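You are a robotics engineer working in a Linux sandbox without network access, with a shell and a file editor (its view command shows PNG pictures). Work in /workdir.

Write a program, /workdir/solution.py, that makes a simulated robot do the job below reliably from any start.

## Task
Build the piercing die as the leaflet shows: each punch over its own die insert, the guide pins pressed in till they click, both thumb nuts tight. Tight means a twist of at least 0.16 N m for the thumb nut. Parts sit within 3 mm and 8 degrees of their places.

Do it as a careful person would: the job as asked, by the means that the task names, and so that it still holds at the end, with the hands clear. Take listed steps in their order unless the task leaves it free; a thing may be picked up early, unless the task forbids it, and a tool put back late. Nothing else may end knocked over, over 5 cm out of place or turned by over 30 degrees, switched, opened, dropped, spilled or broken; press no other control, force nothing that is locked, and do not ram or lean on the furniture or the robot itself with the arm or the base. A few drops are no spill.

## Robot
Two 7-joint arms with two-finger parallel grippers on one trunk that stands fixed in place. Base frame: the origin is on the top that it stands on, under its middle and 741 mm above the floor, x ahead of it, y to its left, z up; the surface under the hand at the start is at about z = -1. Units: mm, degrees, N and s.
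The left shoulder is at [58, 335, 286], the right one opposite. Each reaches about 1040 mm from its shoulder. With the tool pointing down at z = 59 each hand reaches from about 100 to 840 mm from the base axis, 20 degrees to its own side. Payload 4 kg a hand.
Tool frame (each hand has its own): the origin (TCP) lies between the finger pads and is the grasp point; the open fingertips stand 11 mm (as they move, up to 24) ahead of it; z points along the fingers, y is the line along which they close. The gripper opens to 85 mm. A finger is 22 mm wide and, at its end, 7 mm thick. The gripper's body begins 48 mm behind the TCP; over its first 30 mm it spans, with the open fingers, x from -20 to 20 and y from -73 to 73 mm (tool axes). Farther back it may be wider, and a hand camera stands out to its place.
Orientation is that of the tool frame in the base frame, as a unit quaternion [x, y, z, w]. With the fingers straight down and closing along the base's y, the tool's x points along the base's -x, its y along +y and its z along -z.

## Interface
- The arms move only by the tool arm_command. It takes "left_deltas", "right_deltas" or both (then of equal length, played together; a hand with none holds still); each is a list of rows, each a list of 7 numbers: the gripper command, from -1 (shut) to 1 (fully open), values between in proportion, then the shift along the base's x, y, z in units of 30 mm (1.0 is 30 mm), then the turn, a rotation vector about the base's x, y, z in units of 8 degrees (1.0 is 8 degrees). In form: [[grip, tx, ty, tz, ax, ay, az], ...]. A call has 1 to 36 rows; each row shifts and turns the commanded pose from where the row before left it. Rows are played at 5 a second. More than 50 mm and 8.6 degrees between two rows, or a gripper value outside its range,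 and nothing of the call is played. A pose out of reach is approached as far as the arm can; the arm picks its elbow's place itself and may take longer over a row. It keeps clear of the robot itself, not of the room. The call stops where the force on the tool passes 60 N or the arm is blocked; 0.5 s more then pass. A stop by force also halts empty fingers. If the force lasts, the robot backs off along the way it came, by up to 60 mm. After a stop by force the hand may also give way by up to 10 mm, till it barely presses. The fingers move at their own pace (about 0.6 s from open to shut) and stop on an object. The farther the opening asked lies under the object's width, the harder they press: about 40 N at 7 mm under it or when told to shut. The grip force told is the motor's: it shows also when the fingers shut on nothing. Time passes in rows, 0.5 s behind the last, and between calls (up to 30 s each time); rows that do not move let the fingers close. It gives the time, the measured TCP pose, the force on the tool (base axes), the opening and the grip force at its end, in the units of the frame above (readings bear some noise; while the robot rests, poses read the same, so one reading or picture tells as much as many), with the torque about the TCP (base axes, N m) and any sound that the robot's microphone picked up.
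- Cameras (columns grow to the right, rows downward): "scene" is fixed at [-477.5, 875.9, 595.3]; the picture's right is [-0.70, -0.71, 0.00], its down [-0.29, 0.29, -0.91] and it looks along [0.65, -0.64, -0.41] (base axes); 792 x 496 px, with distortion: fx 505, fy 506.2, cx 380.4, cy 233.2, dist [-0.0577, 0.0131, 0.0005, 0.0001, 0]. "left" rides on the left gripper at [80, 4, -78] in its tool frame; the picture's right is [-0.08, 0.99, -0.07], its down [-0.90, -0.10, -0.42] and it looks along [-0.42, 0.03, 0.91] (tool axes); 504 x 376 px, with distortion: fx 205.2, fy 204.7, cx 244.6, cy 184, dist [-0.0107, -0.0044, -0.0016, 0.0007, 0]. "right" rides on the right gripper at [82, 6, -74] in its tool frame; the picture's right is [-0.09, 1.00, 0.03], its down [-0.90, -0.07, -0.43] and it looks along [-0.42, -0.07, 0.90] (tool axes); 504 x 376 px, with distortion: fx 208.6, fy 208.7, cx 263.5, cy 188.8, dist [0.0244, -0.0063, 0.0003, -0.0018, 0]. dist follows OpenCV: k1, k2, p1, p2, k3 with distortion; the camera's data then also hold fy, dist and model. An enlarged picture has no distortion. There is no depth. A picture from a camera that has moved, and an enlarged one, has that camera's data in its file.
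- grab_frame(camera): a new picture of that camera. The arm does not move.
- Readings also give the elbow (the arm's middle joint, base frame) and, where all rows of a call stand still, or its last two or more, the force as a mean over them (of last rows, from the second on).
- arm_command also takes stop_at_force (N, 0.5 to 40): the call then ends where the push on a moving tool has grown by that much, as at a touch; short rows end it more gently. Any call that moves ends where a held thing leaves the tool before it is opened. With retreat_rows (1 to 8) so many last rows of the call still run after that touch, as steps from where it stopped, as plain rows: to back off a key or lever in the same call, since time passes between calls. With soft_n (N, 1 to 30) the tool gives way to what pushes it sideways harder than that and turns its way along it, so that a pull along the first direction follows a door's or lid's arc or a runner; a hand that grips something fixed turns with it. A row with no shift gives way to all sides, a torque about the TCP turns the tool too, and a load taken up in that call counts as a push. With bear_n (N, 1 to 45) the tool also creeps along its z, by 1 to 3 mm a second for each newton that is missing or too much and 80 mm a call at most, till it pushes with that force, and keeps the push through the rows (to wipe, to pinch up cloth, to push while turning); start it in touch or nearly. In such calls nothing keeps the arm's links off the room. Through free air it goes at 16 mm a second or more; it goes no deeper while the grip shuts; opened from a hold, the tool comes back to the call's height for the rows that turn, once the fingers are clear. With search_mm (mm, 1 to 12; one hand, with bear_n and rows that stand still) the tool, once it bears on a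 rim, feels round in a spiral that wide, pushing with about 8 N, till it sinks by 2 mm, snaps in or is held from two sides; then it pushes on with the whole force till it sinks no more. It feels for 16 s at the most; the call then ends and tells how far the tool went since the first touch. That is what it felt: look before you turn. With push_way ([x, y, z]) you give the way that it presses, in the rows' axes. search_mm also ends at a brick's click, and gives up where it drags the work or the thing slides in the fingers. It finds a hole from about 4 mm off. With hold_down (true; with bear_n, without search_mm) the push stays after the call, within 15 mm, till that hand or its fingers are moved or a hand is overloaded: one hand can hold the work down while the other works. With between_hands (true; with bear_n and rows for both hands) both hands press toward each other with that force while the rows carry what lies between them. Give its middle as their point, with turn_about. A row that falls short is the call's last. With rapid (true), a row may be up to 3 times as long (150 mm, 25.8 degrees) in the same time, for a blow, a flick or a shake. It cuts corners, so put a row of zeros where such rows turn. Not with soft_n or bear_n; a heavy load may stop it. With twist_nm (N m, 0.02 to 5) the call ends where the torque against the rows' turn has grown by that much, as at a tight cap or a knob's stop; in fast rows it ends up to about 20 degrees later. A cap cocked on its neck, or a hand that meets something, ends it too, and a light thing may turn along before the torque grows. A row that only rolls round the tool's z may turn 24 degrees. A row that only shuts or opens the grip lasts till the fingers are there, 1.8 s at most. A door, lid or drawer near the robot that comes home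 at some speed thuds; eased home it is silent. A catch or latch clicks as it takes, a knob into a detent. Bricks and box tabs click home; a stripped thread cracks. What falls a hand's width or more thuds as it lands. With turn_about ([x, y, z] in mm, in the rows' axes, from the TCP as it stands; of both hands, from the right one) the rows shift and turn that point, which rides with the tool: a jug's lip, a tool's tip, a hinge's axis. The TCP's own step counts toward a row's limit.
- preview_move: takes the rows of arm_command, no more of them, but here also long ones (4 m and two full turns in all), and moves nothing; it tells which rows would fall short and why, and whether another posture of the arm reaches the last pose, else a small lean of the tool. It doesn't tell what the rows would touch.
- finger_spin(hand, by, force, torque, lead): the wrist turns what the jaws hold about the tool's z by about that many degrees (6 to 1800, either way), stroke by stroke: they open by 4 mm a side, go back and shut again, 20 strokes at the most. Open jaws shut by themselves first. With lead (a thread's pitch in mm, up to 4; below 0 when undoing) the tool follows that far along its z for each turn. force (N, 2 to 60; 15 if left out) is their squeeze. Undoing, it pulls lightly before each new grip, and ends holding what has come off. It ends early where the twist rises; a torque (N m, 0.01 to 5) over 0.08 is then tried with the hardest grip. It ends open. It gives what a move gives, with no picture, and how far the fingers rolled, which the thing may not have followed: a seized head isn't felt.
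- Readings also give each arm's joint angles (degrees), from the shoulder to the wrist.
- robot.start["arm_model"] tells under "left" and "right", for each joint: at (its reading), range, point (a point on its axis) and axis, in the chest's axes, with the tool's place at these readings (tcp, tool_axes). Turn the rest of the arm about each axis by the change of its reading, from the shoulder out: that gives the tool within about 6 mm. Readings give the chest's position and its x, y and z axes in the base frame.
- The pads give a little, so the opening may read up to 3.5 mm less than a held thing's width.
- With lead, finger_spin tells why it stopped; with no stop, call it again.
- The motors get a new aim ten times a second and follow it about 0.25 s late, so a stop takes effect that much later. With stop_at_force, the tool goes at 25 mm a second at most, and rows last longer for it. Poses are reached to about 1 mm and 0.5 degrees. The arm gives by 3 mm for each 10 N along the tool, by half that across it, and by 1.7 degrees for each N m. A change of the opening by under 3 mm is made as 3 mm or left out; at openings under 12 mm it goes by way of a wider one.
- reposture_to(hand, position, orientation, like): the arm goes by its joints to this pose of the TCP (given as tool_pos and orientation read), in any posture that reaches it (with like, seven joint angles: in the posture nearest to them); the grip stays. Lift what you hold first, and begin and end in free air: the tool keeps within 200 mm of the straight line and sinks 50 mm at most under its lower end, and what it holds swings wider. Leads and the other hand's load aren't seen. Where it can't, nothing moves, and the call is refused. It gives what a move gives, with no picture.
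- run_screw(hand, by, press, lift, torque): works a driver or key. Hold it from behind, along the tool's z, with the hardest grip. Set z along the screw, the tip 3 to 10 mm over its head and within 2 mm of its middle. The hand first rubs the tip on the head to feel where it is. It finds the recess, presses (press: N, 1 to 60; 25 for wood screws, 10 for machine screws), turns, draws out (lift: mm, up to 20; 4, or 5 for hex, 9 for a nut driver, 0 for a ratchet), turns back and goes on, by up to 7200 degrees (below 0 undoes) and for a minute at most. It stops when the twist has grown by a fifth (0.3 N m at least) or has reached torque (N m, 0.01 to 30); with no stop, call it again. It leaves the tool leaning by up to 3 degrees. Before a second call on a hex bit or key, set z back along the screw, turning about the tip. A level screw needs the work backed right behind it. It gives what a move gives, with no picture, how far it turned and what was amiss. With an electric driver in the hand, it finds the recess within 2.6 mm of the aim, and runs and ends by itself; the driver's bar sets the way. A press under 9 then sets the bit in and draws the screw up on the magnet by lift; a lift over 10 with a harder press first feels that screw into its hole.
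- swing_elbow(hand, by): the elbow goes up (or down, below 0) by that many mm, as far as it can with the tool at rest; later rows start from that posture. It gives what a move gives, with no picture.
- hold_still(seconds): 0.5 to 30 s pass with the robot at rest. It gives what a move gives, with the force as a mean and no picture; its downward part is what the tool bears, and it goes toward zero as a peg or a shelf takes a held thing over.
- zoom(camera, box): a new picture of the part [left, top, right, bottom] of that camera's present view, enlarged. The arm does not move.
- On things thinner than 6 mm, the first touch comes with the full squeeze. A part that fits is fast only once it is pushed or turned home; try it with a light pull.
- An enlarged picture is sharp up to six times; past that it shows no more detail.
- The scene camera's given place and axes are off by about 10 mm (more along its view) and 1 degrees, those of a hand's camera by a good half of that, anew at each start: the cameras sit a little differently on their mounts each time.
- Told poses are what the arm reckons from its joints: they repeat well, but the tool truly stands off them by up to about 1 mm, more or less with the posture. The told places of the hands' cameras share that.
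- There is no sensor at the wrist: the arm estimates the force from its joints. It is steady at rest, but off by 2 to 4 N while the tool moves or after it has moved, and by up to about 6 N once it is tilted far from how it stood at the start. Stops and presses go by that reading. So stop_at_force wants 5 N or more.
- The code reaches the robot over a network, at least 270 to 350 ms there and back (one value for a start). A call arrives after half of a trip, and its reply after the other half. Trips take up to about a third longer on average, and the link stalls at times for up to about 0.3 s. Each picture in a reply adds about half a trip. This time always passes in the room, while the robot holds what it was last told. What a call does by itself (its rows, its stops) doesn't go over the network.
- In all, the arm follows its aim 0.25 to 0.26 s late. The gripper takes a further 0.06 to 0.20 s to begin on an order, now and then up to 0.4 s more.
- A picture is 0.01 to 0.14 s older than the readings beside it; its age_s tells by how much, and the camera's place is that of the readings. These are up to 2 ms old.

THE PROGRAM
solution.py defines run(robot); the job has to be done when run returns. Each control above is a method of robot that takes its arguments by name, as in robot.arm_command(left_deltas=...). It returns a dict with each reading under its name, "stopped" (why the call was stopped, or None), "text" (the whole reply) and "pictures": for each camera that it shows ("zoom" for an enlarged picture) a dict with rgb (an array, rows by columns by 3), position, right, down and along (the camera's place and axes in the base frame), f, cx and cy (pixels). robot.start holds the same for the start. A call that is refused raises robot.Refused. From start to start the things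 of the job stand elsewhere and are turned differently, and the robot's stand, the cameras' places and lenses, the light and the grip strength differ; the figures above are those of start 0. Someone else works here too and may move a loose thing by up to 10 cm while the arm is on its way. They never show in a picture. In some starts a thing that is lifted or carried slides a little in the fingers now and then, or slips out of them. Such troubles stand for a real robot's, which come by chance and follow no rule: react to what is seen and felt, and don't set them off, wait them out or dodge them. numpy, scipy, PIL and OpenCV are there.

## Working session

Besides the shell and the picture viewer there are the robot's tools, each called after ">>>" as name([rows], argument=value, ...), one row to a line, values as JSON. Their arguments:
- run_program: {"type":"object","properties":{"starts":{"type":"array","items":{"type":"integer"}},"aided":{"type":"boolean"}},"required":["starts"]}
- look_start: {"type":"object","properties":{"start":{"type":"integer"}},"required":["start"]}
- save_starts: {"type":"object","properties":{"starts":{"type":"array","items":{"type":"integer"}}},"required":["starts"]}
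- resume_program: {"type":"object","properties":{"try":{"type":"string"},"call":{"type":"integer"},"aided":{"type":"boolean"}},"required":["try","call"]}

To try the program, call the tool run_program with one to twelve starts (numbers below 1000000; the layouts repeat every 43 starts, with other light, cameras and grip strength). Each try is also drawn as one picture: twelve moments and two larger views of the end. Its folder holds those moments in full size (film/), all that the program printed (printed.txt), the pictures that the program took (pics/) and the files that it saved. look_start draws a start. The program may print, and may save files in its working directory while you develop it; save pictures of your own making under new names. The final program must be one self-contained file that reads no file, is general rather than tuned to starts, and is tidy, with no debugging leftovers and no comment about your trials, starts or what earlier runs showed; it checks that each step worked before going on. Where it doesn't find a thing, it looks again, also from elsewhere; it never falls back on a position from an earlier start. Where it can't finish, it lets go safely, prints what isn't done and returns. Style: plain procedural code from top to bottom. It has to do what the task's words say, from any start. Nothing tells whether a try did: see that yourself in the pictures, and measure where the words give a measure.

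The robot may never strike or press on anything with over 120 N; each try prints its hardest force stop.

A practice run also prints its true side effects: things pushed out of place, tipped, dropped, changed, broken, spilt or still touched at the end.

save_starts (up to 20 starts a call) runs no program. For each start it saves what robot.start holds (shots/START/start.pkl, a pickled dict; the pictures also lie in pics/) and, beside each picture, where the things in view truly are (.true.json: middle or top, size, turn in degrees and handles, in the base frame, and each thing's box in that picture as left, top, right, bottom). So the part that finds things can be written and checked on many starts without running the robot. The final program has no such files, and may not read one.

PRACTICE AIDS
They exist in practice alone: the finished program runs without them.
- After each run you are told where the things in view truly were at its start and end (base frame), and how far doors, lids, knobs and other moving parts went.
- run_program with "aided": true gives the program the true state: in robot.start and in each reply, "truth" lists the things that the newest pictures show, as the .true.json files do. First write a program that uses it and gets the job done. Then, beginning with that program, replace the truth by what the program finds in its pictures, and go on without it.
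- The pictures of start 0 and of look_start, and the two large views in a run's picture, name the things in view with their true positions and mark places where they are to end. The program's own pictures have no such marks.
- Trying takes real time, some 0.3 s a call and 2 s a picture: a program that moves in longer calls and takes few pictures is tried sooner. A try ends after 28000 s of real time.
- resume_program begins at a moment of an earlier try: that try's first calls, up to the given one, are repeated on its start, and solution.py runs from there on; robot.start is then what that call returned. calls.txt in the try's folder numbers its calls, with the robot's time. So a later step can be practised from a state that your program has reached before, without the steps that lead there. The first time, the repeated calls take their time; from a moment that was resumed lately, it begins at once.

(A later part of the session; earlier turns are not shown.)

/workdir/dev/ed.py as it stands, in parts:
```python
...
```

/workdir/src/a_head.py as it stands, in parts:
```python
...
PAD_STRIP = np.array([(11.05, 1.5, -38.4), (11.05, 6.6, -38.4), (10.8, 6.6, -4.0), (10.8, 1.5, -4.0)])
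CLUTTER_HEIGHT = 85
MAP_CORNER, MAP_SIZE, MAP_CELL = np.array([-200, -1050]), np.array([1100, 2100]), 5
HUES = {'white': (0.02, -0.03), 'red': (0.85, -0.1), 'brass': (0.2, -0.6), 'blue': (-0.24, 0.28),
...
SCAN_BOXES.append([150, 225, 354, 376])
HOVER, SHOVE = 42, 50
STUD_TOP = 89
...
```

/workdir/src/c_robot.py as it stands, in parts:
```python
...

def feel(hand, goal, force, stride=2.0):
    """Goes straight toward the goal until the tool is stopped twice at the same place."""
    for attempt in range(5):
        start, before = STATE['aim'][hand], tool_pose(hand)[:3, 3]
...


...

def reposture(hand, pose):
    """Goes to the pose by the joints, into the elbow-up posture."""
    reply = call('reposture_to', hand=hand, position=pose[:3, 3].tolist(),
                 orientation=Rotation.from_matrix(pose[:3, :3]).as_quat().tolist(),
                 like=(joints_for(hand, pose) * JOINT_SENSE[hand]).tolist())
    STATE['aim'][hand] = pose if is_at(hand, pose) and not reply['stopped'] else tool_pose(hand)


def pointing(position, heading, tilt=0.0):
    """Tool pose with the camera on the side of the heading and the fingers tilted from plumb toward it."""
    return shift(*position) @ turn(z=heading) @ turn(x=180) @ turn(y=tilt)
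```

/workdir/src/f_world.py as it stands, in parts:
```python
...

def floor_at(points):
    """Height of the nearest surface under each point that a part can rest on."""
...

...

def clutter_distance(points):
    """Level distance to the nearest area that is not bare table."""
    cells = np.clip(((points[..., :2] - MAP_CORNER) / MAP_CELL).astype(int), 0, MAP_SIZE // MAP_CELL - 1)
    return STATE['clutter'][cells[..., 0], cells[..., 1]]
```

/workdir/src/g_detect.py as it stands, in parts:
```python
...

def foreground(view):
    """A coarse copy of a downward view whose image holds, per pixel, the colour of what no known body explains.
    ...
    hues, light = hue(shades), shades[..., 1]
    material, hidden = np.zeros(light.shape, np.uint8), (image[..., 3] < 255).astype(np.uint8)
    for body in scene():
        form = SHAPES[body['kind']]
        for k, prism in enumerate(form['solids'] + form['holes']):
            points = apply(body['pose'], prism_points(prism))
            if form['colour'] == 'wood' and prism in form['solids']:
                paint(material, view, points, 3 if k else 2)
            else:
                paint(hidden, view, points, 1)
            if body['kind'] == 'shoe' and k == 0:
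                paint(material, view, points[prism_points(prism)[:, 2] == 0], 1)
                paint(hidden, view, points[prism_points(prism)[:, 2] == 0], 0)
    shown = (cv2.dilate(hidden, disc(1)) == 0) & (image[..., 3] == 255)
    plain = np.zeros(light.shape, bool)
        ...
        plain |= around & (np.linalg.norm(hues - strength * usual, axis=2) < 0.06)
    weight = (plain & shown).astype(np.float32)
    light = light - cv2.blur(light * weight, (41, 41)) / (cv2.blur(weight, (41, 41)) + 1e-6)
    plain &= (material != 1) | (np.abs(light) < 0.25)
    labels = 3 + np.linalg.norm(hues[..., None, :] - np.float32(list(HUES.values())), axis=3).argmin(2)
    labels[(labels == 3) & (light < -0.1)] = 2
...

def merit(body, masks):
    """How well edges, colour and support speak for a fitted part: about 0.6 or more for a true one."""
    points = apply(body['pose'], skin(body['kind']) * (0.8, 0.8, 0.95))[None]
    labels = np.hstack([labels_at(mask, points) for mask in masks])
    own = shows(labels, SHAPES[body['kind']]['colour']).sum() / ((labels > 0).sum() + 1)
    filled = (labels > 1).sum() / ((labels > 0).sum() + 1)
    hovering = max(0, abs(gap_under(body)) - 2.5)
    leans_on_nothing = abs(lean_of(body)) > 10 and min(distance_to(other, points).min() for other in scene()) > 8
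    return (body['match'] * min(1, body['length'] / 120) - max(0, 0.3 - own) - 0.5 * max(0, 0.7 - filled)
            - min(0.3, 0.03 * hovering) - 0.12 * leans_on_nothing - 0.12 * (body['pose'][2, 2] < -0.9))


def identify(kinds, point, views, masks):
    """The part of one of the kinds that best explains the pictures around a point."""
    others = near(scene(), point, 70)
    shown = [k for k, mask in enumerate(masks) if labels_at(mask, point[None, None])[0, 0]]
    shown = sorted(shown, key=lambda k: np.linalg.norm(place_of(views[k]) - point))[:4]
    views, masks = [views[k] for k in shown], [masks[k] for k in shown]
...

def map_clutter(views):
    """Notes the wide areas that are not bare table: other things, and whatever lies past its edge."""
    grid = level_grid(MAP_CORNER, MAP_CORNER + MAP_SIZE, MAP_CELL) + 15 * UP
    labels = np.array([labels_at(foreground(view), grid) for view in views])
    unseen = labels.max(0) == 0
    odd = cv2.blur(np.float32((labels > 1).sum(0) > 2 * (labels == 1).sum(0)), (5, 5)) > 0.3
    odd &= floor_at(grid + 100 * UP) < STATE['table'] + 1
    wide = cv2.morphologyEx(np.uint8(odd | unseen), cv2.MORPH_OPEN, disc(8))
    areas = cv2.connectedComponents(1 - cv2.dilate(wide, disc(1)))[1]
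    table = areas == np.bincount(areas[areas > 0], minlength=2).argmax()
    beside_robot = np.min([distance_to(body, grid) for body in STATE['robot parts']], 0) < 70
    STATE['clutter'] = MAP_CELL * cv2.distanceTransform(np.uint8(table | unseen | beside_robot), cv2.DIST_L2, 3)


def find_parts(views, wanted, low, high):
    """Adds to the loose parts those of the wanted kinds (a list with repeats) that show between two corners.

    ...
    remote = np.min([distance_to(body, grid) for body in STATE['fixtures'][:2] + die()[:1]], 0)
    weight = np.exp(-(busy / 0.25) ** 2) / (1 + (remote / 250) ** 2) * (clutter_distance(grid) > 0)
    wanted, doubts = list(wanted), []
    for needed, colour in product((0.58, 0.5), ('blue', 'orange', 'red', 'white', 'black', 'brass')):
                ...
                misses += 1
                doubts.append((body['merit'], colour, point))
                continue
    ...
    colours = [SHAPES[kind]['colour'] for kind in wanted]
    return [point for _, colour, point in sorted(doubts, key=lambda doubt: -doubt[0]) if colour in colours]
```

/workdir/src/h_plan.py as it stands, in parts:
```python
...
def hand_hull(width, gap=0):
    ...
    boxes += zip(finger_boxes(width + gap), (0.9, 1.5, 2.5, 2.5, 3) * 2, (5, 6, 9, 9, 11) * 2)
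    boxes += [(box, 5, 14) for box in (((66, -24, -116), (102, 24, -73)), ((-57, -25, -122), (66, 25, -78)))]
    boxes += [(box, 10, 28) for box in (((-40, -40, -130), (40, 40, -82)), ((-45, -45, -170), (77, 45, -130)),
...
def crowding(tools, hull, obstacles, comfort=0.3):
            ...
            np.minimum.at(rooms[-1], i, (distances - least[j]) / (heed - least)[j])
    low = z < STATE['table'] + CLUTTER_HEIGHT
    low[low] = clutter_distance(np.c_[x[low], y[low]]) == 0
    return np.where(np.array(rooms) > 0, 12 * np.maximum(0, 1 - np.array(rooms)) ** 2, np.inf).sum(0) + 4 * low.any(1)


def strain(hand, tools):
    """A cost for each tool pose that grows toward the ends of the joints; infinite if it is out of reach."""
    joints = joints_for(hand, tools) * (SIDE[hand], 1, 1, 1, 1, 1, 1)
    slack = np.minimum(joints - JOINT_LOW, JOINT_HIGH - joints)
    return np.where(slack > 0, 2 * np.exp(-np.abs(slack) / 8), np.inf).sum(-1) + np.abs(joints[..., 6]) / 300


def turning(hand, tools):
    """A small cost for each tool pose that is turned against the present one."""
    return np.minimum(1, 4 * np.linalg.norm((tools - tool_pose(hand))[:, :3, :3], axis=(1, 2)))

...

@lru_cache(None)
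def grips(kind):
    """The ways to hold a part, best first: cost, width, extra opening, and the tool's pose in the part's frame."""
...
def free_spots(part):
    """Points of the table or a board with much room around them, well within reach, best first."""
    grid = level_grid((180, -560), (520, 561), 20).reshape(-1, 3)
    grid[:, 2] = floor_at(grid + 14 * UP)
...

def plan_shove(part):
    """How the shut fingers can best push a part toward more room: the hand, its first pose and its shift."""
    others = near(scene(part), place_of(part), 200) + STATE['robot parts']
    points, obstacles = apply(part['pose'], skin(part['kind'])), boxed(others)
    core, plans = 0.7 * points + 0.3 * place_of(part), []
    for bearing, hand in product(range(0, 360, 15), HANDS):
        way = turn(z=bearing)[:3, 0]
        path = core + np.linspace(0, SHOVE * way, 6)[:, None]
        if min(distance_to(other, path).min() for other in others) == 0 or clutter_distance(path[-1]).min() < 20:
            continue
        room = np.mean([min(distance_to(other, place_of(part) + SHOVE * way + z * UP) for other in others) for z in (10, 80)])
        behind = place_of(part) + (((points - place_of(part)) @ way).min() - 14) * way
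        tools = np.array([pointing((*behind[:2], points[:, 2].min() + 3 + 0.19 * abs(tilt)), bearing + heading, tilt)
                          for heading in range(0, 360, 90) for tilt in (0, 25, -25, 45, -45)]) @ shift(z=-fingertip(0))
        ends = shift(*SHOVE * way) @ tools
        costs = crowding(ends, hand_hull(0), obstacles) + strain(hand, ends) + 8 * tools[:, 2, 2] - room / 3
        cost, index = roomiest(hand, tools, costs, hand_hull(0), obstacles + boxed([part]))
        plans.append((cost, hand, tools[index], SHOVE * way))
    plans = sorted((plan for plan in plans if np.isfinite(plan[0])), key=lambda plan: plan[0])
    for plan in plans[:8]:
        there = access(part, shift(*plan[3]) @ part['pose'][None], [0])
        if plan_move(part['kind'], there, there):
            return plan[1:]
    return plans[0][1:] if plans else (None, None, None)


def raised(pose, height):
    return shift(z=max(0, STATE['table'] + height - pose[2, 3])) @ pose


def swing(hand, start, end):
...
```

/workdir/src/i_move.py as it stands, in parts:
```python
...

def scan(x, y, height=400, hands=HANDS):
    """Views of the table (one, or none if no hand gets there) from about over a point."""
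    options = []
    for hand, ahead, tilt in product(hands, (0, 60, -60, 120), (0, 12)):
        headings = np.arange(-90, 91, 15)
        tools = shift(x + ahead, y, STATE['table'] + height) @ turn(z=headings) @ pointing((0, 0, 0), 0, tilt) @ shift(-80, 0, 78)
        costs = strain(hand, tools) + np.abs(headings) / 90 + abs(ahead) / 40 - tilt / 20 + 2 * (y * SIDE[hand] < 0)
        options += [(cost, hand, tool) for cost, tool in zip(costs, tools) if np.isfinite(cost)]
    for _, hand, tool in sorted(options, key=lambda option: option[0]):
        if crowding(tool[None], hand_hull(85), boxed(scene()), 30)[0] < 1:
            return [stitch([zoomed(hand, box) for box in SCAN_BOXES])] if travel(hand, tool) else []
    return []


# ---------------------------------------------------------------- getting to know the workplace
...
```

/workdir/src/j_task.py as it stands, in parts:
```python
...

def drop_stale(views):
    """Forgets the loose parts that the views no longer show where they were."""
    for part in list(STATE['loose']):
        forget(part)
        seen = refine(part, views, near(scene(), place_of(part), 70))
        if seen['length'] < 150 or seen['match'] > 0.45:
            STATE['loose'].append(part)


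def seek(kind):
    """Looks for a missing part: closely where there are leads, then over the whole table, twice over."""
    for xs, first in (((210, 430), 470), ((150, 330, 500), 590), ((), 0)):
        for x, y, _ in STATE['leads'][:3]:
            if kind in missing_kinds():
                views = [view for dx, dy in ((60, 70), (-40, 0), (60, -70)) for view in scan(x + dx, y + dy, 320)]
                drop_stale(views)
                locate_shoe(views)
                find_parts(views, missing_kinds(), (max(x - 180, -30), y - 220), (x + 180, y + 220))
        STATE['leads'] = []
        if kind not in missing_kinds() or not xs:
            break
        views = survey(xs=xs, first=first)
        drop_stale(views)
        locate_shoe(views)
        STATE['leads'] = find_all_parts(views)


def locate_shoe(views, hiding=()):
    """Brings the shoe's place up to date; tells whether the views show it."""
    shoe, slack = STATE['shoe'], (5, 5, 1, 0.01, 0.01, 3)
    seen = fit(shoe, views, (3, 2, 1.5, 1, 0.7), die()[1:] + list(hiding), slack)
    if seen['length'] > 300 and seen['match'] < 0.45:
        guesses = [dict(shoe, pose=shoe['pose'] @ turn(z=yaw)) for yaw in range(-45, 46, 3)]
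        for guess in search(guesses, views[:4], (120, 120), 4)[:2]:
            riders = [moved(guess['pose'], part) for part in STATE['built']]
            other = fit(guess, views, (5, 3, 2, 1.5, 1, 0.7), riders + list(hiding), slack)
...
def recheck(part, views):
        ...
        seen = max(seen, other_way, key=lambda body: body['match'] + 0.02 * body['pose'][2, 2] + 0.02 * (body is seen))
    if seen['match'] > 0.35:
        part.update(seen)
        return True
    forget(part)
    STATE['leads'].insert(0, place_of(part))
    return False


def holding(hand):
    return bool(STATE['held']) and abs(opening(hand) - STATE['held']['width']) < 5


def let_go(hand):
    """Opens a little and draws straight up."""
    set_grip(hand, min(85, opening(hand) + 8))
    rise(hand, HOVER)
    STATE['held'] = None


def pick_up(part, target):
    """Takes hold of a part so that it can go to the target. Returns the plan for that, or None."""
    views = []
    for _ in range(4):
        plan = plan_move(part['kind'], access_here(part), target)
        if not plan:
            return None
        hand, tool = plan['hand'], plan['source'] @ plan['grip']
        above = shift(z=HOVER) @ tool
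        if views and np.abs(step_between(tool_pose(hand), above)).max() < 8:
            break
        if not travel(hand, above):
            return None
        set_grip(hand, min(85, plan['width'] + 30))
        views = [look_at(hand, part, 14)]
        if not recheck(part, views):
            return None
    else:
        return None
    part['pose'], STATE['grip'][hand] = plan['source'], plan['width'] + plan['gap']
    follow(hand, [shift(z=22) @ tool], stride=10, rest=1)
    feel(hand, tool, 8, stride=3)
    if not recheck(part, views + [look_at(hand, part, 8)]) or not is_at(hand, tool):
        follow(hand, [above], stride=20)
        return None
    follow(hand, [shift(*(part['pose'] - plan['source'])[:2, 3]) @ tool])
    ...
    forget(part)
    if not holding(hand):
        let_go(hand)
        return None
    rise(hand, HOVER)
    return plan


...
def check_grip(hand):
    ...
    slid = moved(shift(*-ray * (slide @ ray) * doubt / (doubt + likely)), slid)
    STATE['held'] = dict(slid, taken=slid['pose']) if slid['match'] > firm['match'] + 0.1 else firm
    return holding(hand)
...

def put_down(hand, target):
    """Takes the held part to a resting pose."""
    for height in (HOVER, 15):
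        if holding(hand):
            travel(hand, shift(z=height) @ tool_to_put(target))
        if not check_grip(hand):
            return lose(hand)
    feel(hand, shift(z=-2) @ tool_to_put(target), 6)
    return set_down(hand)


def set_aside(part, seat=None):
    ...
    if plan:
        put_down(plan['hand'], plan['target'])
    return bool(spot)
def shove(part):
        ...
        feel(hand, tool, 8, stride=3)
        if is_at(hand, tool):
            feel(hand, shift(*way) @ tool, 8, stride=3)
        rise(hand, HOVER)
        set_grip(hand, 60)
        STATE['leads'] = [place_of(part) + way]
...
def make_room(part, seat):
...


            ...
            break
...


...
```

```bash
cd /workdir && cp -r src /tmp/src_017 && cat > /tmp/e.py <<'E'
exec(open('/workdir/dev/ed.py').read())
sub('a_head.py',"CLUTTER_HEIGHT = 85\nMAP_CORNER, MAP_SIZE, MAP_CELL = np.array([-200, -1050]), np.array([1100, 2100]), 5",
 "MAP_CORNER, MAP_CELL, MAP_CELLS = np.array([-200, -1050, 20]), np.array([5, 5, 35]), np.array([220, 420, 7])")
sub('a_head.py',"HOVER, SHOVE = 42, 50","HOVER = 42")
sub('b_shapes.py','''@lru_cache(None)
def fixed_edges''','''def is_inside(body, points):
    """Which of the points (base frame) lie in the material of a body."""
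    form, inside = SHAPES[body['kind']], False
    for prism in form['solids'] + form['holes']:
        enter, leave = crossing(prism, local(body['pose'], points), UP)
        inside = np.where((enter < 0) & (leave > 0), prism in form['solids'], inside)
    return inside


@lru_cache(None)
def fixed_edges''')
fn('f_world.py','clutter_distance','''
def clutter_distance(points):
    """Level distance to the nearest place where furniture or some other thing may stand."""
    cells = np.clip(((points - MAP_CORNER - STATE['table'] * UP) / MAP_CELL).astype(int), 0, MAP_CELLS - 1)
    return STATE['clutter'][cells[..., 0], cells[..., 1], cells[..., 2]]
''')
sub('f_world.py','''def floor_at''','''def doubt(part):
    """Forgets a part, so that it is looked for anew and needs better evidence to be found at the same place."""
    forget(part)
    STATE['doubted'].append(part)
    STATE['leads'].insert(0, place_of(part))


def floor_at''')
sub('g_detect.py','''    for body in scene():
        form = SHAPES[body['kind']]
        for k, prism in enumerate(form['solids'] + form['holes']):
            points = apply(body['pose'], prism_points(prism))
            if form['colour'] == 'wood' and prism in form['solids']:
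                paint(material, view, points, 3 if k else 2)
            else:
                paint(hidden, view, points, 1)
            if body['kind'] == 'shoe' and k == 0:
                paint(material, view, points[prism_points(prism)[:, 2] == 0], 1)
                paint(hidden, view, points[prism_points(prism)[:, 2] == 0], 0)
''','')
sub('g_detect.py','''    material, hidden = np.zeros(light.shape, np.uint8), (image[..., 3] < 255).astype(np.uint8)
    shown = (cv2.dilate(hidden, disc(1)) == 0) & (image[..., 3] == 255)
''','''    material, hidden = known_surfaces(view, light.shape)
    shown = cv2.dilate(hidden | (image[..., 3] < 255), disc(1)) == 0
''')
sub('g_detect.py','''def foreground(view):''','''def known_surfaces(view, size):
    """Per pixel, which surface should show (0 table, 1 board, 2 rack, from 3 on the die's), and whether a body hides it."""
    material, hidden = np.zeros((2, *size), np.uint8)
    decks = [body['kind'] for body in die() if SHAPES[body['kind']]['extent'] > 90]
    prisms = [(body, prism) for body in scene() for prism in SHAPES[body['kind']]['solids'] + SHAPES[body['kind']]['holes']]
    for body, prism in sorted(prisms, key=lambda pair: place_of(pair[0])[2] + pair[1][3]):
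        form, points = SHAPES[body['kind']], apply(body['pose'], prism_points(prism))
        if form['colour'] == 'wood' and prism in form['solids']:
            paint(material, view, points, 1 if prism == form['solids'][0] else 2)
        else:
            paint(hidden, view, points, 1)
        if body['kind'] in decks and prism == form['solids'][0]:
            top = points[prism_points(prism)[:, 2] == prism[3]]
            paint(material, view, top, 3 + decks.index(body['kind']))
            paint(hidden, view, top, 0)
    return material, hidden


def foreground(view):''')
sub('g_detect.py','''    weight = (plain & shown).astype(np.float32)
    light = light - cv2.blur(light * weight, (41, 41)) / (cv2.blur(weight, (41, 41)) + 1e-6)
    plain &= (material != 1) | (np.abs(light) < 0.25)
''','''    weight = (plain & shown & (material <= 3)).astype(np.float32)
    light = light - cv2.blur(light * weight, (41, 41)) / (cv2.blur(weight, (41, 41)) + 1e-6)
    for value in np.unique(material[shown & (material > 3)]):
        light[material == value] -= np.median(light[shown & (material == value)])
    plain &= (material < 3) | (np.abs(light) < 0.25)
''')
fn('g_detect.py','merit','''
def merit(body, masks):
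    """How well edges, colour and support speak for a fitted part: about 0.6 or more for a true one."""
    points = apply(body['pose'], skin(body['kind']) * (0.8, 0.8, 0.95))
    others = near(scene(), place_of(body), 120)
    labels = np.hstack([labels_at(mask, points[None]) for mask in masks])
    shown = (labels > 0).sum() + 1
    own, filled = shows(labels, SHAPES[body['kind']]['colour']).sum() / shown, (labels > 1).sum() / shown
    looks = max(0, 0.3 - own) + 0.5 * max(0, 0.7 - filled) + 0.3 * max(0, 1.8 - shown / len(points))
    hovering = min(0.3, 0.03 * max(0, abs(gap_under(body)) - 2.5))
    buried = sum(is_inside(other, points + 2.5 * UP).mean() for other in others)
    leans_on_nothing = abs(lean_of(body)) > 10 and all(distance_to(other, points).min() > 8 for other in others)
    upside_down = body['pose'][2, 2] < -0.9
    doubts = sum(np.linalg.norm(place_of(other) - place_of(body)) < 6 for other in STATE['doubted'] if other['kind'] == body['kind'])
    return (body['match'] * min(1, body['length'] / 120) - looks - hovering - buried
            - 0.12 * leans_on_nothing - 0.12 * upside_down - 0.04 * doubts)
''')
fn('g_detect.py','map_clutter','''
def map_clutter(views):
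    """Notes, level by level, the wide areas through which no bare table is seen: furniture and other things."""
    masks, grid = [foreground(view) for view in views], level_grid(MAP_CORNER, MAP_CORNER + MAP_CELL * MAP_CELLS, MAP_CELL[0])
    bare = floor_at(grid + 115 * UP) < STATE['table'] + 1
    beside_robot = np.min([distance_to(body, grid) for body in STATE['robot parts']], 0) < 70
    free = True
    for level in range(MAP_CELLS[2] - 1):
        labels = np.array([labels_at(mask, grid + (15 + level * MAP_CELL[2]) * UP) for mask in masks])
        unseen = labels.max(0) == 0
        odd = bare & (cv2.blur(np.float32((labels > 1).sum(0) > 2 * (labels == 1).sum(0)), (5, 5)) > 0.3)
        wide = cv2.morphologyEx(np.uint8(odd | unseen), cv2.MORPH_OPEN, disc(5 if level else 8))
        areas = cv2.connectedComponents(1 - cv2.dilate(wide, disc(1)))[1]
        free = np.where(unseen, free, areas == np.bincount(areas[areas > 0], minlength=2).argmax()) | beside_robot
        STATE['clutter'][..., level] = MAP_CELL[0] * np.minimum(100, cv2.distanceTransform(np.uint8(free), cv2.DIST_L2, 3))
''')
sub('g_detect.py',"* (clutter_distance(grid) > 0)","* (clutter_distance(grid * (1, 1, 0)) > 0)")
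sub('g_detect.py',"wanted, doubts = list(wanted), []","wanted, leads = list(wanted), []")
sub('g_detect.py',"doubts.append((body['merit'], colour, point))","leads.append((body['merit'], colour, point))")
sub('g_detect.py',"sorted(doubts, key=lambda doubt: -doubt[0])","sorted(leads, key=lambda lead: -lead[0])")
# planning
sub('h_plan.py','''    boxes += [(box, 5, 14)''','''    link = np.linspace((0, width / 2 + 24.8, fingertip(width) - 51.5), (0, 55 + width / 12, -64 - width / 3.6), 6)[:4]
    boxes += [(((joint + (0, gap / 2, 0)) * (1, side, 1) + [(-13.5, -5, -5), (13.5, 5, 5)]), 2.5, 11)
              for joint in link for side in (1, -1)]
    boxes += [(box, 5, 14)''')
sub('h_plan.py','''    low = z < STATE['table'] + CLUTTER_HEIGHT
    low[low] = clutter_distance(np.c_[x[low], y[low]]) == 0
    return np.where(np.array(rooms) > 0, 12 * np.maximum(0, 1 - np.array(rooms)) ** 2, np.inf).sum(0) + 4 * low.any(1)
''','''    clutter = np.maximum(0, 1 - clutter_distance(np.stack([axis[:, ::5] for axis in (x, y, z)], -1)) / 20)
    return (np.where(np.array(rooms) > 0, 12 * np.maximum(0, 1 - np.array(rooms)) ** 2, np.inf).sum(0)
            + 6 * clutter.max(1) + 6 * clutter.mean(1))
''')
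fn('h_plan.py','strain','''
def strain(hand, tools):
    """A cost for each tool pose that grows toward the ends of the joints and toward the other arm; infinite out of reach."""
    joints = joints_for(hand, tools) * (SIDE[hand], 1, 1, 1, 1, 1, 1)
    slack = np.minimum(joints - JOINT_LOW, JOINT_HIGH - joints)
    apart = np.min([np.linalg.norm(tools[..., :2, :] @ (0, 0, -back, 1) - SHOULDER[hand][:2] * (1, -1), axis=-1)
                    for back in (0, HAND_LENGTH)], 0)
    return (np.where(slack > 0, 2 * np.exp(-np.abs(slack) / 8), np.inf).sum(-1) + np.abs(joints[..., 6]) / 300
            + np.maximum(0, 240 - apart) / 4)
''')
fn('h_plan.py','turning','''
def reluctance(hand, tools):
    """A small cost for each tool pose that is turned against the present one, a larger one if the like of it has failed."""
    costs = np.minimum(1, 4 * np.linalg.norm((tools - tool_pose(hand))[:, :3, :3], axis=(1, 2)))
    for failed in STATE['failed'][hand]:
        change = (tools - failed) ** 2
        costs += np.exp(-change[:, :2, 3].sum(1) / 40 ** 2) * (2 + 10 * np.exp(-2 * change[:, :3, :3].sum((1, 2))))
    return costs
''')
sub('h_plan.py','turning(','reluctance(',0); sub('j_task.py','turning(hand','reluctance(hand',0)
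sub('h_plan.py','level_grid((180, -560)','level_grid((220, -560)')
fn('h_plan.py','plan_shove','''
def plan_shove(part):
    """How the shut fingers can best push a part toward more room: the hand, its first pose and its shift."""
    others = near(scene(part), place_of(part), 200) + STATE['robot parts']
    points, obstacles, hull = apply(part['pose'], skin(part['kind'])), boxed(others), hand_hull(0)
    core, plans = 0.7 * points + 0.3 * place_of(part), []
    for bearing, length, hand in product(range(0, 360, 15), (35, 55), HANDS):
        way = turn(z=bearing)[:3, 0]
        path = np.linspace(0, length * way, 5)[1:]
        swept, end = core + 0.8 * path[:, None], place_of(part) + 0.8 * path[-1]
        if min(distance_to(other, swept).min() for other in others) == 0 or clutter_distance(end) < 30:
            continue
        room = np.mean([min(distance_to(other, end + z * UP) for other in others) for z in (10, 80)])
        behind = place_of(part) + (((points - place_of(part)) @ way).min() - 14) * way
        tools = np.array([pointing((*behind[:2], points[:, 2].min() + 3 + 0.19 * abs(tilt)), bearing + heading, tilt)
                          @ shift(aside, 0, -fingertip(0)) for heading in range(0, 360, 90)
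                          for tilt, aside in ((0, 0), (0, 5), (0, -5), (25, 0), (-25, 0), (45, 0), (-45, 0))])
        costs = strain(hand, shift(*path[-1]) @ tools) + reluctance(hand, tools) + 8 * tools[:, 2, 2] - room / 4 + length / 10
        for offset in path:
            if (usable := np.isfinite(costs)).any():
                costs[usable] += crowding(shift(*offset) @ tools[usable], hull, obstacles) / 2
        cost, index = roomiest(hand, tools, costs, hull, obstacles + boxed([part]))
        plans.append((cost, hand, tools[index], path[-1]))
    plans = sorted((plan for plan in plans if np.isfinite(plan[0])), key=lambda plan: plan[0])
    for plan in plans[:8]:
        there = access(part, shift(*0.8 * plan[3]) @ part['pose'][None], [0])
        if plan_move(part['kind'], there, there):
            return plan[1:]
    return plans[0][1:] if plans else (None, None, None)
''')
# moving
fn('i_move.py','travel','''
def holding(hand):
    return bool(STATE['held']) and abs(opening(hand) - STATE['held']['width']) < 5


def has_reached(hand, goal):
    """Tells whether the tool is at the goal, after one gentle try if it is nearly there; a failure is remembered."""
    if not is_at(hand, goal) and np.abs(step_between(tool_pose(hand), goal)).max() < 12:
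        STATE['aim'][hand] = tool_pose(hand)
        follow(hand, [goal], stride=2, stop_at_force=8)
    if not is_at(hand, goal):
        STATE['failed'][hand].append(goal)
    return is_at(hand, goal)


def travel(hand, goal):
    """Takes the tool through free air to the goal, unless it loses its load; the other arm first gets out of the way."""
    if STATE['busy'] not in (hand, None):
        park()
    STATE['busy'], loaded, route = hand, holding(hand), []
    if np.abs(step_between(tool_pose(hand), goal) * (1, 1, 0, 1, 1, 1)).max() > 8:
        route = plan_route(hand, goal)
    for k, pose in enumerate(route + [goal]):
        if is_at(hand, pose):
            continue
        if not 0 < k < len(route):
            follow(hand, [pose], stride=30)
        elif not reposture(hand, pose):
            follow(hand, swing(hand, tool_pose(hand), pose)[1:])
        if holding(hand) != loaded:
            return False
        if (k or not route) and not has_reached(hand, pose):
            STATE['failed'][hand] += [goal] * (pose is not goal)
            return False
    return True
''')
fn('c_robot.py','reposture','''
def reposture(hand, pose):
    """Goes to the pose by the joints, into the elbow-up posture; tells whether the robot found a way to try."""
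    try:
        reply = call('reposture_to', hand=hand, position=pose[:3, 3].tolist(),
                     orientation=Rotation.from_matrix(pose[:3, :3]).as_quat().tolist(),
                     like=(joints_for(hand, pose) * JOINT_SENSE[hand]).tolist())
    except STATE['robot'].Refused:
        return False
    STATE['aim'][hand] = pose if is_at(hand, pose) and not reply['stopped'] else tool_pose(hand)
    return True
''')
sub('i_move.py',"+ 2 * (y * SIDE[hand] < 0)\n","+ 2 * (y * SIDE[hand] < 0)\n")
# task
fn('j_task.py','drop_stale','''
def drop_stale(views):
    """Forgets the loose parts in whose place the views show bare ground."""
    parts, STATE['loose'] = STATE['loose'], []
    masks = [foreground(view) for view in views]
    for part in parts:
        points = apply(part['pose'], skin(part['kind']) * (0.8, 0.8, 0.95))
        labels = np.array([labels_at(mask, points[None]) for mask in masks])
        if (labels == 1).sum() < (labels > 1).sum() + 0.4 * len(points):
            STATE['loose'].append(part)


def relocated(body, views, riders=(), hiding=()):
    """A large flat body where the views show it now, or None; riders are given in its own frame."""
    def fitted(guess, reaches):
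        others = [moved(guess['pose'], rider) for rider in riders] + list(hiding)
        return fit(guess, views, reaches, others, slack=(5, 5, 1, 0.01, 0.01, 3))
    seen = fitted(body, (3, 2, 1.5, 1, 0.7))
    if seen['length'] > 300 and seen['match'] < 0.45:
        guesses = [dict(body, pose=body['pose'] @ turn(z=yaw)) for yaw in range(-45, 46, 3)]
        for guess in search(guesses, views[:4], (120, 120), 4)[:2]:
            seen = max(seen, fitted(guess, (5, 3, 2, 1.5, 1, 0.7)), key=lambda other: other['match'])
    return seen if seen['length'] > 120 and seen['match'] > (0.35 if seen['length'] > 300 else 0.6) else None


def review(views):
    """Brings up to date what is known of the shoe, the boards and the loose parts."""
    locate_shoe(sorted(views, key=lambda view: distance_to(STATE['shoe'], place_of(view))))
    for k, board in enumerate(STATE['fixtures'][:2]):
        over = [view for view in views if distance_to(board, place_of(view) * (1, 1, 0)) < 60]
        seen = over and relocated(board, over, hiding=near(scene(board), place_of(board), 220))
        if seen and seen['match'] > 0.5 and np.abs(step_between(board['pose'], seen['pose'])).max() > 1.5:
            STATE['fixtures'][k] = seen
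    drop_stale(views)
''')
sub('j_task.py','''                drop_stale(views)
                locate_shoe(views)
                find_parts(views, missing_kinds(), (max(x - 180, -30), y - 220), (x + 180, y + 220))''','''                if views:
                    review(views)
                    find_parts(views, missing_kinds(), (max(x - 180, -30), y - 220), (x + 180, y + 220))''')
sub('j_task.py','''        drop_stale(views)
        locate_shoe(views)
''','''        review(views)
''')
fn('j_task.py','locate_shoe','''
def locate_shoe(views, hiding=()):
    """Brings the shoe's place up to date; tells whether the views show it."""
    seen = relocated(STATE['shoe'], views, STATE['built'], hiding)
    STATE['shoe'] = seen or STATE['shoe']
    return bool(seen)
''')
sub('j_task.py','''    if seen['match'] > 0.35:
        part.update(seen)
        return True
    forget(part)
    STATE['leads'].insert(0, place_of(part))
    return False


def holding(hand):
    return bool(STATE['held']) and abs(opening(hand) - STATE['held']['width']) < 5
''','''    if seen['match'] > 0.4:
        part.update(seen)
        return True
    doubt(part)
    return False
''')
sub('j_task.py',"    if not recheck(part, views + [look_at(hand, part, 8)]) or not is_at(hand, tool):\n","    reached = has_reached(hand, tool)\n    if not recheck(part, views + [look_at(hand, part, 8)]) or not reached:\n")
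sub('j_task.py','''    if not holding(hand):
        let_go(hand)
        return None
    rise(hand, HOVER)
    return plan
''','''    if holding(hand):
        rise(hand, HOVER)
    if holding(hand):
        return plan
    STATE['failed'][hand].append(tool)
    let_go(hand)
    return None
''')
sub('j_task.py',"if slid['match'] > firm['match'] + 0.1","if min(1, slid['match']) > firm['match'] + 0.1")
fn('j_task.py','put_down','''
def put_down(hand, targets):
    """Takes the held part to the first of the resting poses that it can get to."""
    for target in targets:
        if holding(hand) and all(travel(hand, shift(z=height) @ tool_to_put(target)) and check_grip(hand)
                                 for height in (HOVER, HOVER - 8)):
            feel(hand, shift(z=-2) @ tool_to_put(target), 6, stride=3)
            break
    if holding(hand):
        set_down(hand)
    else:
        lose(hand)
''')
sub('j_task.py',"put_down(plan['hand'], plan['target'])","put_down(plan['hand'], [plan['target'], plan['source']])")
sub('j_task.py',"put_down(plan['hand'], plan['source'])","put_down(plan['hand'], [plan['source']])")
sub('j_task.py','''        if is_at(hand, tool):
            feel(hand, shift(*way) @ tool, 8, stride=3)
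''','''        if is_at(hand, tool):
            feel(hand, shift(*way) @ tool, 8, stride=3, tries=2)
        STATE['failed'][hand].append(tool)
''')
sub('c_robot.py',"def feel(hand, goal, force, stride=2.0):","def feel(hand, goal, force, stride=2.0, tries=5):")
sub('c_robot.py',"for attempt in range(5):","for attempt in range(tries):")
sub('j_task.py','''        raise RuntimeError(f'the {part["kind"]} cannot be gripped where it is')
''','''        doubt(part)
''')
sub('j_task.py','''        if not holding(hand) or height_over(hand, target) < enough or not way:
            break
        bear(hand, [10], **way)
''','''        if not holding(hand) or height_over(hand, target) < enough or not way:
            break
        bear(hand, [10], **way)
        enough = max(enough, 2.3)
''')
sub('j_task.py','''    guided = max(2.3, lift - (20 if entry else 3.5))
''','''    enough, guided = (2, max(2.3, lift - 20)) if entry else (max(1, lift - 3.5), max(2.3, lift - 3.5))
''')
sub('j_task.py',"lower(hand, target, 2 if entry else guided) < guided","lower(hand, target, enough) < guided")
sub('j_task.py','''        if not holding(hand):
            break
        rise(hand, max(0, lift + 10 - height_over(hand, target)))
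    return False
''','''        if not holding(hand):
            return False
        rise(hand, max(0, lift + 10 - height_over(hand, target)))
    STATE['failed'][hand].append(tool_pose(hand))
    return False
''')
sub('j_task.py','''    kind = step[0]
    for _ in range(14):''','''    kind, STATE['failed'] = step[0], {hand: [] for hand in HANDS}
    for _ in range(14):''')
sub('j_task.py',"leads=[],\n                 clutter=np.full(MAP_SIZE // MAP_CELL, np.inf))","leads=[], doubted=[],\n                 failed={hand: [] for hand in HANDS}, clutter=np.full(MAP_CELLS, np.inf))")
E
python3 /tmp/e.py && cat dev/t7.py && cat dev/t10.py && sed -n 1,200p dev/fake.py | wc -l
```

```text
from lib import *
FIX=pickle.load(open('/workdir/dev/fix5.pkl','rb'))
NM={'small round die insert':'small insert','square die insert':'square insert','large round die insert':'large insert','pillar spacer':'spacer','urethane spring':'spring','pillar collar':'collar','thumb nut':'thumb nut','small round piercing punch':'small punch','square piercing punch':'square punch','large round piercing punch':'large punch','stripper plate':'stripper plate','punch holder plate':'holder plate','backing plate':'backing plate','guide pin':'guide pin'}
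ALLK=list(NM.values())+['spacer','spring','collar','thumb nut','guide pin']
def prep(s):
    V=survey5(s); L=load5(s); B=[fit(b,V,(2,1.5),slack=(30,30,5,.1,.1,20)) for b in FIX[s]]
    lf=B[3]['pose']; B.append(dict(kind='leaflet foot',pose=shift(*lf[:2,3],STATE['table'])@turn(z=yaw_of(lf))))
    STATE.update(shoe=B[0],fixtures=B[1:],built=[],loose=[],held=None); STATE['robot parts']=[dict(kind='arm base',pose=shift(60,y,0)) for y in (330,-330)]+[dict(kind='post',pose=shift())]
    g=np.array([[(x,y,0) for x in range(-100,101,20) for y in (-50,-28,28,50)]])
    for h in HANDS:
        px=np.vstack([sample(ev([e for e in L if e['tag']==f'{h} cal {k}'][0]),apply(B[0]['pose'],g))[0] for k in range(3)]); STATE['cameras'][h]['grey']=np.median(brightness(px[px[:,3]==255]),0)
    map_clutter(V)
    return V,B
if __name__=='__main__':
  for s in [int(a) for a in sys.argv[1:]] or S5:
    V,B=prep(s); TRACE.clear(); t=time.time(); y=B[0]['pose'][1,3]
    find_parts(V,ALLK,(20,y-720),(680,y+620)); F=STATE['loose']; miss=list(ALLK); [miss.remove(b['kind']) for b in F]; print('==',s,len(F),'found',round(time.time()-t),'s',miss)
    tr=[t for t in CAL[s,'truth'] if t['name'] in NM]; ok=[]; no=[]
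    for c,p,v,b in TRACE:
        if 'pose' not in b: no.append(0); continue
        t=min(tr,key=lambda t:np.linalg.norm(t['centre']-place_of(b))); e=np.linalg.norm(t['centre']-place_of(b)); tilt=angle_between(b['pose'][:3,2],UP)
        if e>40 and b['merit']>.58 and b['kind'] in('thumb nut','guide pin') or e<3.3 and NM[t['name']]==b['kind'] and abs(tilt-t['tilt'])<5 and b['merit']>.55: ok.append(round(b['merit']*100)); continue
        if e>40 and b['merit']<.3: no.append(round(b['merit']*100)); continue
        print('  ',b['kind'],place_of(b).round(),'vote %.2f merit %.2f match %.2f len %d tilt %d'%(v,b['merit'],b['match'],b['length'],tilt),'|',(t['name'],round(e),t['tilt']) if e<40 else '-')
    print('   ok',ok,'no',no); pickle.dump({k:v for k,v in STATE.items()},open(f'world{s}.pkl','wb'))
from lib import *
def settool(h,T): STATE['readings'][h+'_tool_pos']=T[:3,3]; STATE['readings'][h+'_orientation']=Rotation.from_matrix(T[:3,:3]).as_quat(); STATE['readings'][h+'_gripper_width']=30
def desc(p):
    g=p['grip']; return '%s c%.0f b%.0f/%.0f g%d'%(p['hand'][0],p['cost'],angle_between((p['source']@g)[:3,2],-UP),angle_between((p['target']@g)[:3,2],-UP),p['gap'])
if __name__=='__main__':
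  for s in [int(a) for a in sys.argv[1:]]:
    STATE.update(pickle.load(open(f'world{s}.pkl','rb'))); STATE['readings']={}
    for h in HANDS: settool(h,neutral(h,60*SIDE[h]))
    out=[]; t0=time.time()
    for step in STEPS:
        P=[p for p in STATE['loose'] if p['kind']==step[0]]
        if P:
            t=time.time(); seat=access_to_seat(P[0],step); p=plan_move(step[0],access_here(P[0]),seat)
            if p: d=desc(p)+' r%.0f'%(p['target'][2,3]-STATE['shoe']['pose'][2,3]-step[1][2])
            else:
                g=access_to_spot(P[0],seat); q=g and plan_move(step[0],access_here(P[0]),g); d='NONE at %s'%place_of(P[0]).round() if g is None else 'via %s %d %s'%(q['target'][:2,3].round(),angle_between(q['target'][:3,2],UP),desc(q))
            if not p or p['cost']>7 or time.time()-t>3: out.append('%s %s %.0fs'%(step[0],d,time.time()-t))
            forget(P[0])
        STATE['built'].append(dict(kind=step[0],pose=shift(*step[1])))
    print(s,round(time.time()-t0),'s:',' | '.join(out),flush=True)
31
```

```bash
cd /workdir/dev && cat >> rp.py <<'E'
def fresh():
    STATE.setdefault('doubted',[]); STATE['failed']={h:[] for h in HANDS}
    if STATE['clutter'].ndim==2: STATE['clutter']=np.full(MAP_CELLS,np.inf)
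def clutter_pic():
    im=np.zeros((*MAP_CELLS[:2],3),np.uint8); im[:]=40
    for k in range(6): im[STATE['clutter'][...,k]==0]=[(0,0,200),(0,140,200),(0,170,0),(200,200,0),(230,120,0),(230,0,0)][k]
    for b in scene():
        for p in ((apply(b['pose'],skin(b['kind']))[:,:2]-MAP_CORNER[:2])/5).astype(int):
            if 0<=p[0]<220 and 0<=p[1]<420: im[p[0],p[1]]=255
    return np.ascontiguousarray(im[::-1,::-1])
E
cat > t8.py <<'E'
exec(open('/workdir/dev/rp.py').read())
ims=[]
for run in sys.argv[1:]:
    R=rec(run); n=snap(run,0); fresh(); V=scans(R,30,n); old=STATE['loose']; STATE['loose']=[]; t=time.time()
    map_clutter(V); t1=time.time()-t; leads=find_all_parts(V)
    same=lambda a,B: any(a['kind']==b['kind'] and np.linalg.norm(place_of(a)-place_of(b))<4 for b in B)
    print(run,'%.0f/%.0fs'%(t1,time.time()-t),'missing',missing_kinds(),'new',[(b['kind'],place_of(b).round()) for b in STATE['loose'] if not same(b,old)],'gone',[(b['kind'],place_of(b).round()) for b in old if not same(b,STATE['loose'])],'low',[(b['kind'],round(float(b['merit']),2)) for b in STATE['loose'] if b['merit']<0.6],flush=True)
    k=len(STATE['loose']); F=list(STATE['fixtures']); review(V); print('   review dropped',k-len(STATE['loose']),[a is b for a,b in zip(F,STATE['fixtures'])])
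    pickle.dump({k:v for k,v in STATE.items() if k!='readings'},open('world%d.pkl'%(100+int(run.split('start')[1])),'wb')); ims.append(clutter_pic())
mont(ims,cols=3)
E
python3 t8.py 017_start{0,1,3,7,9,12,15,18}
```

```text
017_start0 1/19s missing [] new [] gone [] low []
   review dropped 0 [True, True, True, True]
017_start1 1/25s missing ['spacer'] new [] gone [('spacer', array([189., 365.,   2.]))] low [('small insert', 0.57)]
   review dropped 0 [True, True, True, True]
017_start3 1/20s missing [] new [] gone [] low [('spacer', 0.6)]
   review dropped 0 [True, True, True, True]
017_start7 1/13s missing [] new [] gone [] low []
   review dropped 0 [True, True, True, True]
017_start9 1/13s missing [] new [] gone [] low []
   review dropped 0 [True, True, True, True]
017_start12 1/17s missing [] new [] gone [] low []
   review dropped 0 [True, True, True, True]
017_start15 1/21s missing ['small punch'] new [('collar', array([ 129., -476.,    1.]))] gone [('small punch', array([363.,  97.,  32.])), ('collar', array([458., 441.,   6.]))] low [('collar', 0.57), ('collar', 0.55)]
   review dropped 0 [True, True, True, True]
017_start18 1/14s missing [] new [] gone [] low []
   review dropped 0 [True, True, True, True]
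```

View /tmp/m.png

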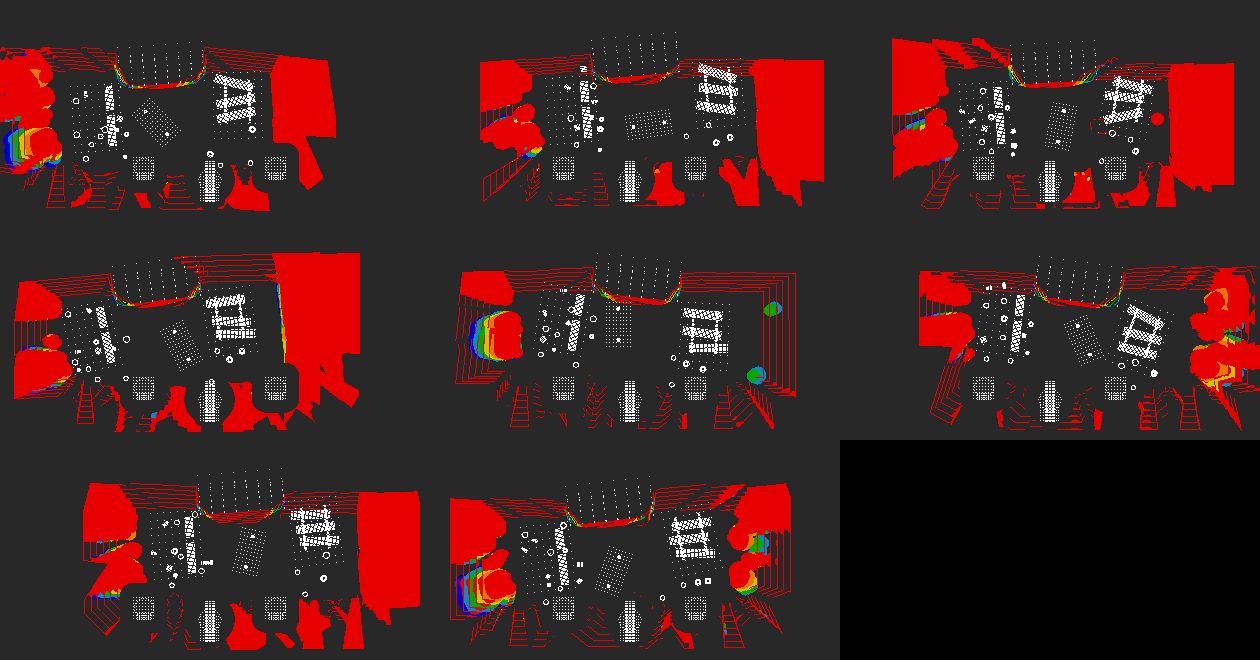

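```bash
cd /workdir && cat > /tmp/e.py <<'E'
exec(open('/workdir/dev/ed.py').read())
sub('g_detect.py','''        free = np.where(unseen, free, areas == np.bincount(areas[areas > 0], minlength=2).argmax()) | beside_robot
''','''        table = areas == np.bincount(areas[areas > 0], minlength=2).argmax()
        free = np.where(cv2.dilate(np.uint8(unseen), disc(2)), free, table) | beside_robot
''')
sub('g_detect.py','''    labels = np.hstack([labels_at(mask, points[None]) for mask in masks])
    shown = (labels > 0).sum() + 1
''','''    labels = np.vstack([labels_at(mask, points[None]) for mask in masks])
    shown, sightings = (labels > 0).sum() + 1, np.minimum(1, 3 * (labels > 0).mean(1)).sum()
''')
sub('g_detect.py',"0.3 * max(0, 1.8 - shown / len(points))","0.35 * max(0, 1.7 - sightings)")
fn('j_task.py','seek','''
def seek():
    """Looks for missing parts: closely where there are leads, then over the whole table, twice over."""
    for xs, first in (((210, 430), 470), ((150, 330, 500), 590), ((), 0)):
        for x, y, _ in STATE['leads'][:3]:
            offsets = ((60, 70), (-40, 0), (60, -70)) if missing_kinds() else ()
            if views := [view for dx, dy in offsets for view in scan(x + dx, y + dy, 320)]:
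                review(views)
                find_parts(views, missing_kinds(), (max(x - 180, -30), y - 220), (x + 180, y + 220))
        STATE['leads'] = []
        if missing_kinds() and (views := survey(xs=xs, first=first)):
            review(views)
            STATE['leads'] = find_all_parts(views)
''')
sub('j_task.py',"            seek(kind)\n","            seek()\n")
sub('j_task.py',"        explore()\n","        explore()\n        seek()\n")
fn('i_move.py','scan','''
def scan(x, y, height=400, hands=HANDS):
    """Views of the table (one, or none if no hand gets there) from about over a point."""
    options, headings, obstacles = [], np.arange(-90, 91, 15), boxed(scene())
    for hand, ahead, tilt, z in product(hands, (0, 60, -60, 120), (0, 12), {height, 400}):
        tools = shift(x + ahead, y, STATE['table'] + z) @ turn(z=headings) @ pointing((0, 0, 0), 0, tilt) @ shift(-80, 0, 78)
        costs = (strain(hand, tools) + reluctance(hand, tools) / 2 + np.abs(headings) / 90 + abs(ahead) / 40 + z / 40
                 - tilt / 20 + 2 * (y * SIDE[hand] < 0))
        options += [(cost, hand, tool) for cost, tool in zip(costs, tools) if np.isfinite(cost)]
    for _, hand, tool in sorted(options, key=lambda option: option[0]):
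        if crowding(tool[None], hand_hull(85), obstacles, 30)[0] < 1:
            return [stitch([zoomed(hand, box) for box in SCAN_BOXES])] if travel(hand, tool) else []
    return []
''')
E
python3 /tmp/e.py; cd dev; cat > t7.py <<'E'
from lib import *
FIX=pickle.load(open('/workdir/dev/fix5.pkl','rb'))
for s in [int(a) for a in sys.argv[1:]] or S5:
    V=survey5(s); STATE.update(pickle.load(open(f'world{s}.pkl','rb'))); old=STATE['loose']; STATE.update(loose=[],doubted=[],failed={h:[] for h in HANDS},clutter=np.full(MAP_CELLS,np.inf))
    map_clutter(V); find_all_parts(V)
    same=lambda a,B: any(a['kind']==b['kind'] and np.linalg.norm(place_of(a)-place_of(b))<4 for b in B)
    print(s,'missing',missing_kinds(),'new',[(b['kind'],place_of(b).round()) for b in STATE['loose'] if not same(b,old)],'gone',[(b['kind'],place_of(b).round()) for b in old if not same(b,STATE['loose'])],'low',[(b['kind'],round(float(b['merit']),2)) for b in STATE['loose'] if b['merit']<0.58],flush=True)
    pickle.dump(dict(STATE),open(f'world{s}.pkl','wb'))
E
(python3 t7.py > /tmp/o7.txt 2>&1 &) ; python3 t8.py 017_start{0,1,3,7,9,12,15,18} | grep -v "dropped 0 .True, True"; sleep 60; cat /tmp/o7.txt
```

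```text
017_start0 1/17s missing [] new [] gone [] low []
017_start1 1/22s missing ['spacer'] new [] gone [('spacer', array([189., 365.,   2.]))] low [('small insert', 0.57)]
017_start3 1/18s missing [] new [] gone [] low [('spacer', 0.6)]
017_start7 1/12s missing [] new [] gone [] low []
017_start9 1/12s missing [] new [] gone [] low []
017_start12 1/16s missing [] new [] gone [] low []
017_start15 1/19s missing [] new [('collar', array([ 129., -476.,    1.]))] gone [('collar', array([458., 441.,   6.]))] low [('collar', 0.57), ('collar', 0.55)]
017_start18 1/15s missing [] new [] gone [] low []
0 missing [] new [] gone [] low []
1 missing [] new [] gone [] low []
2 missing [] new [] gone [] low []
3 missing [] new [] gone [] low []
7 missing [] new [] gone [] low []
9 missing [] new [] gone [] low []
11 missing [] new [] gone [] low []
12 missing [] new [] gone [] low []
14 missing [] new [] gone [] low []
15 missing [] new [] gone [] low [('large punch', 0.52)]
18 missing [] new [] gone [] low []
19 missing [] new [] gone [] low []
```

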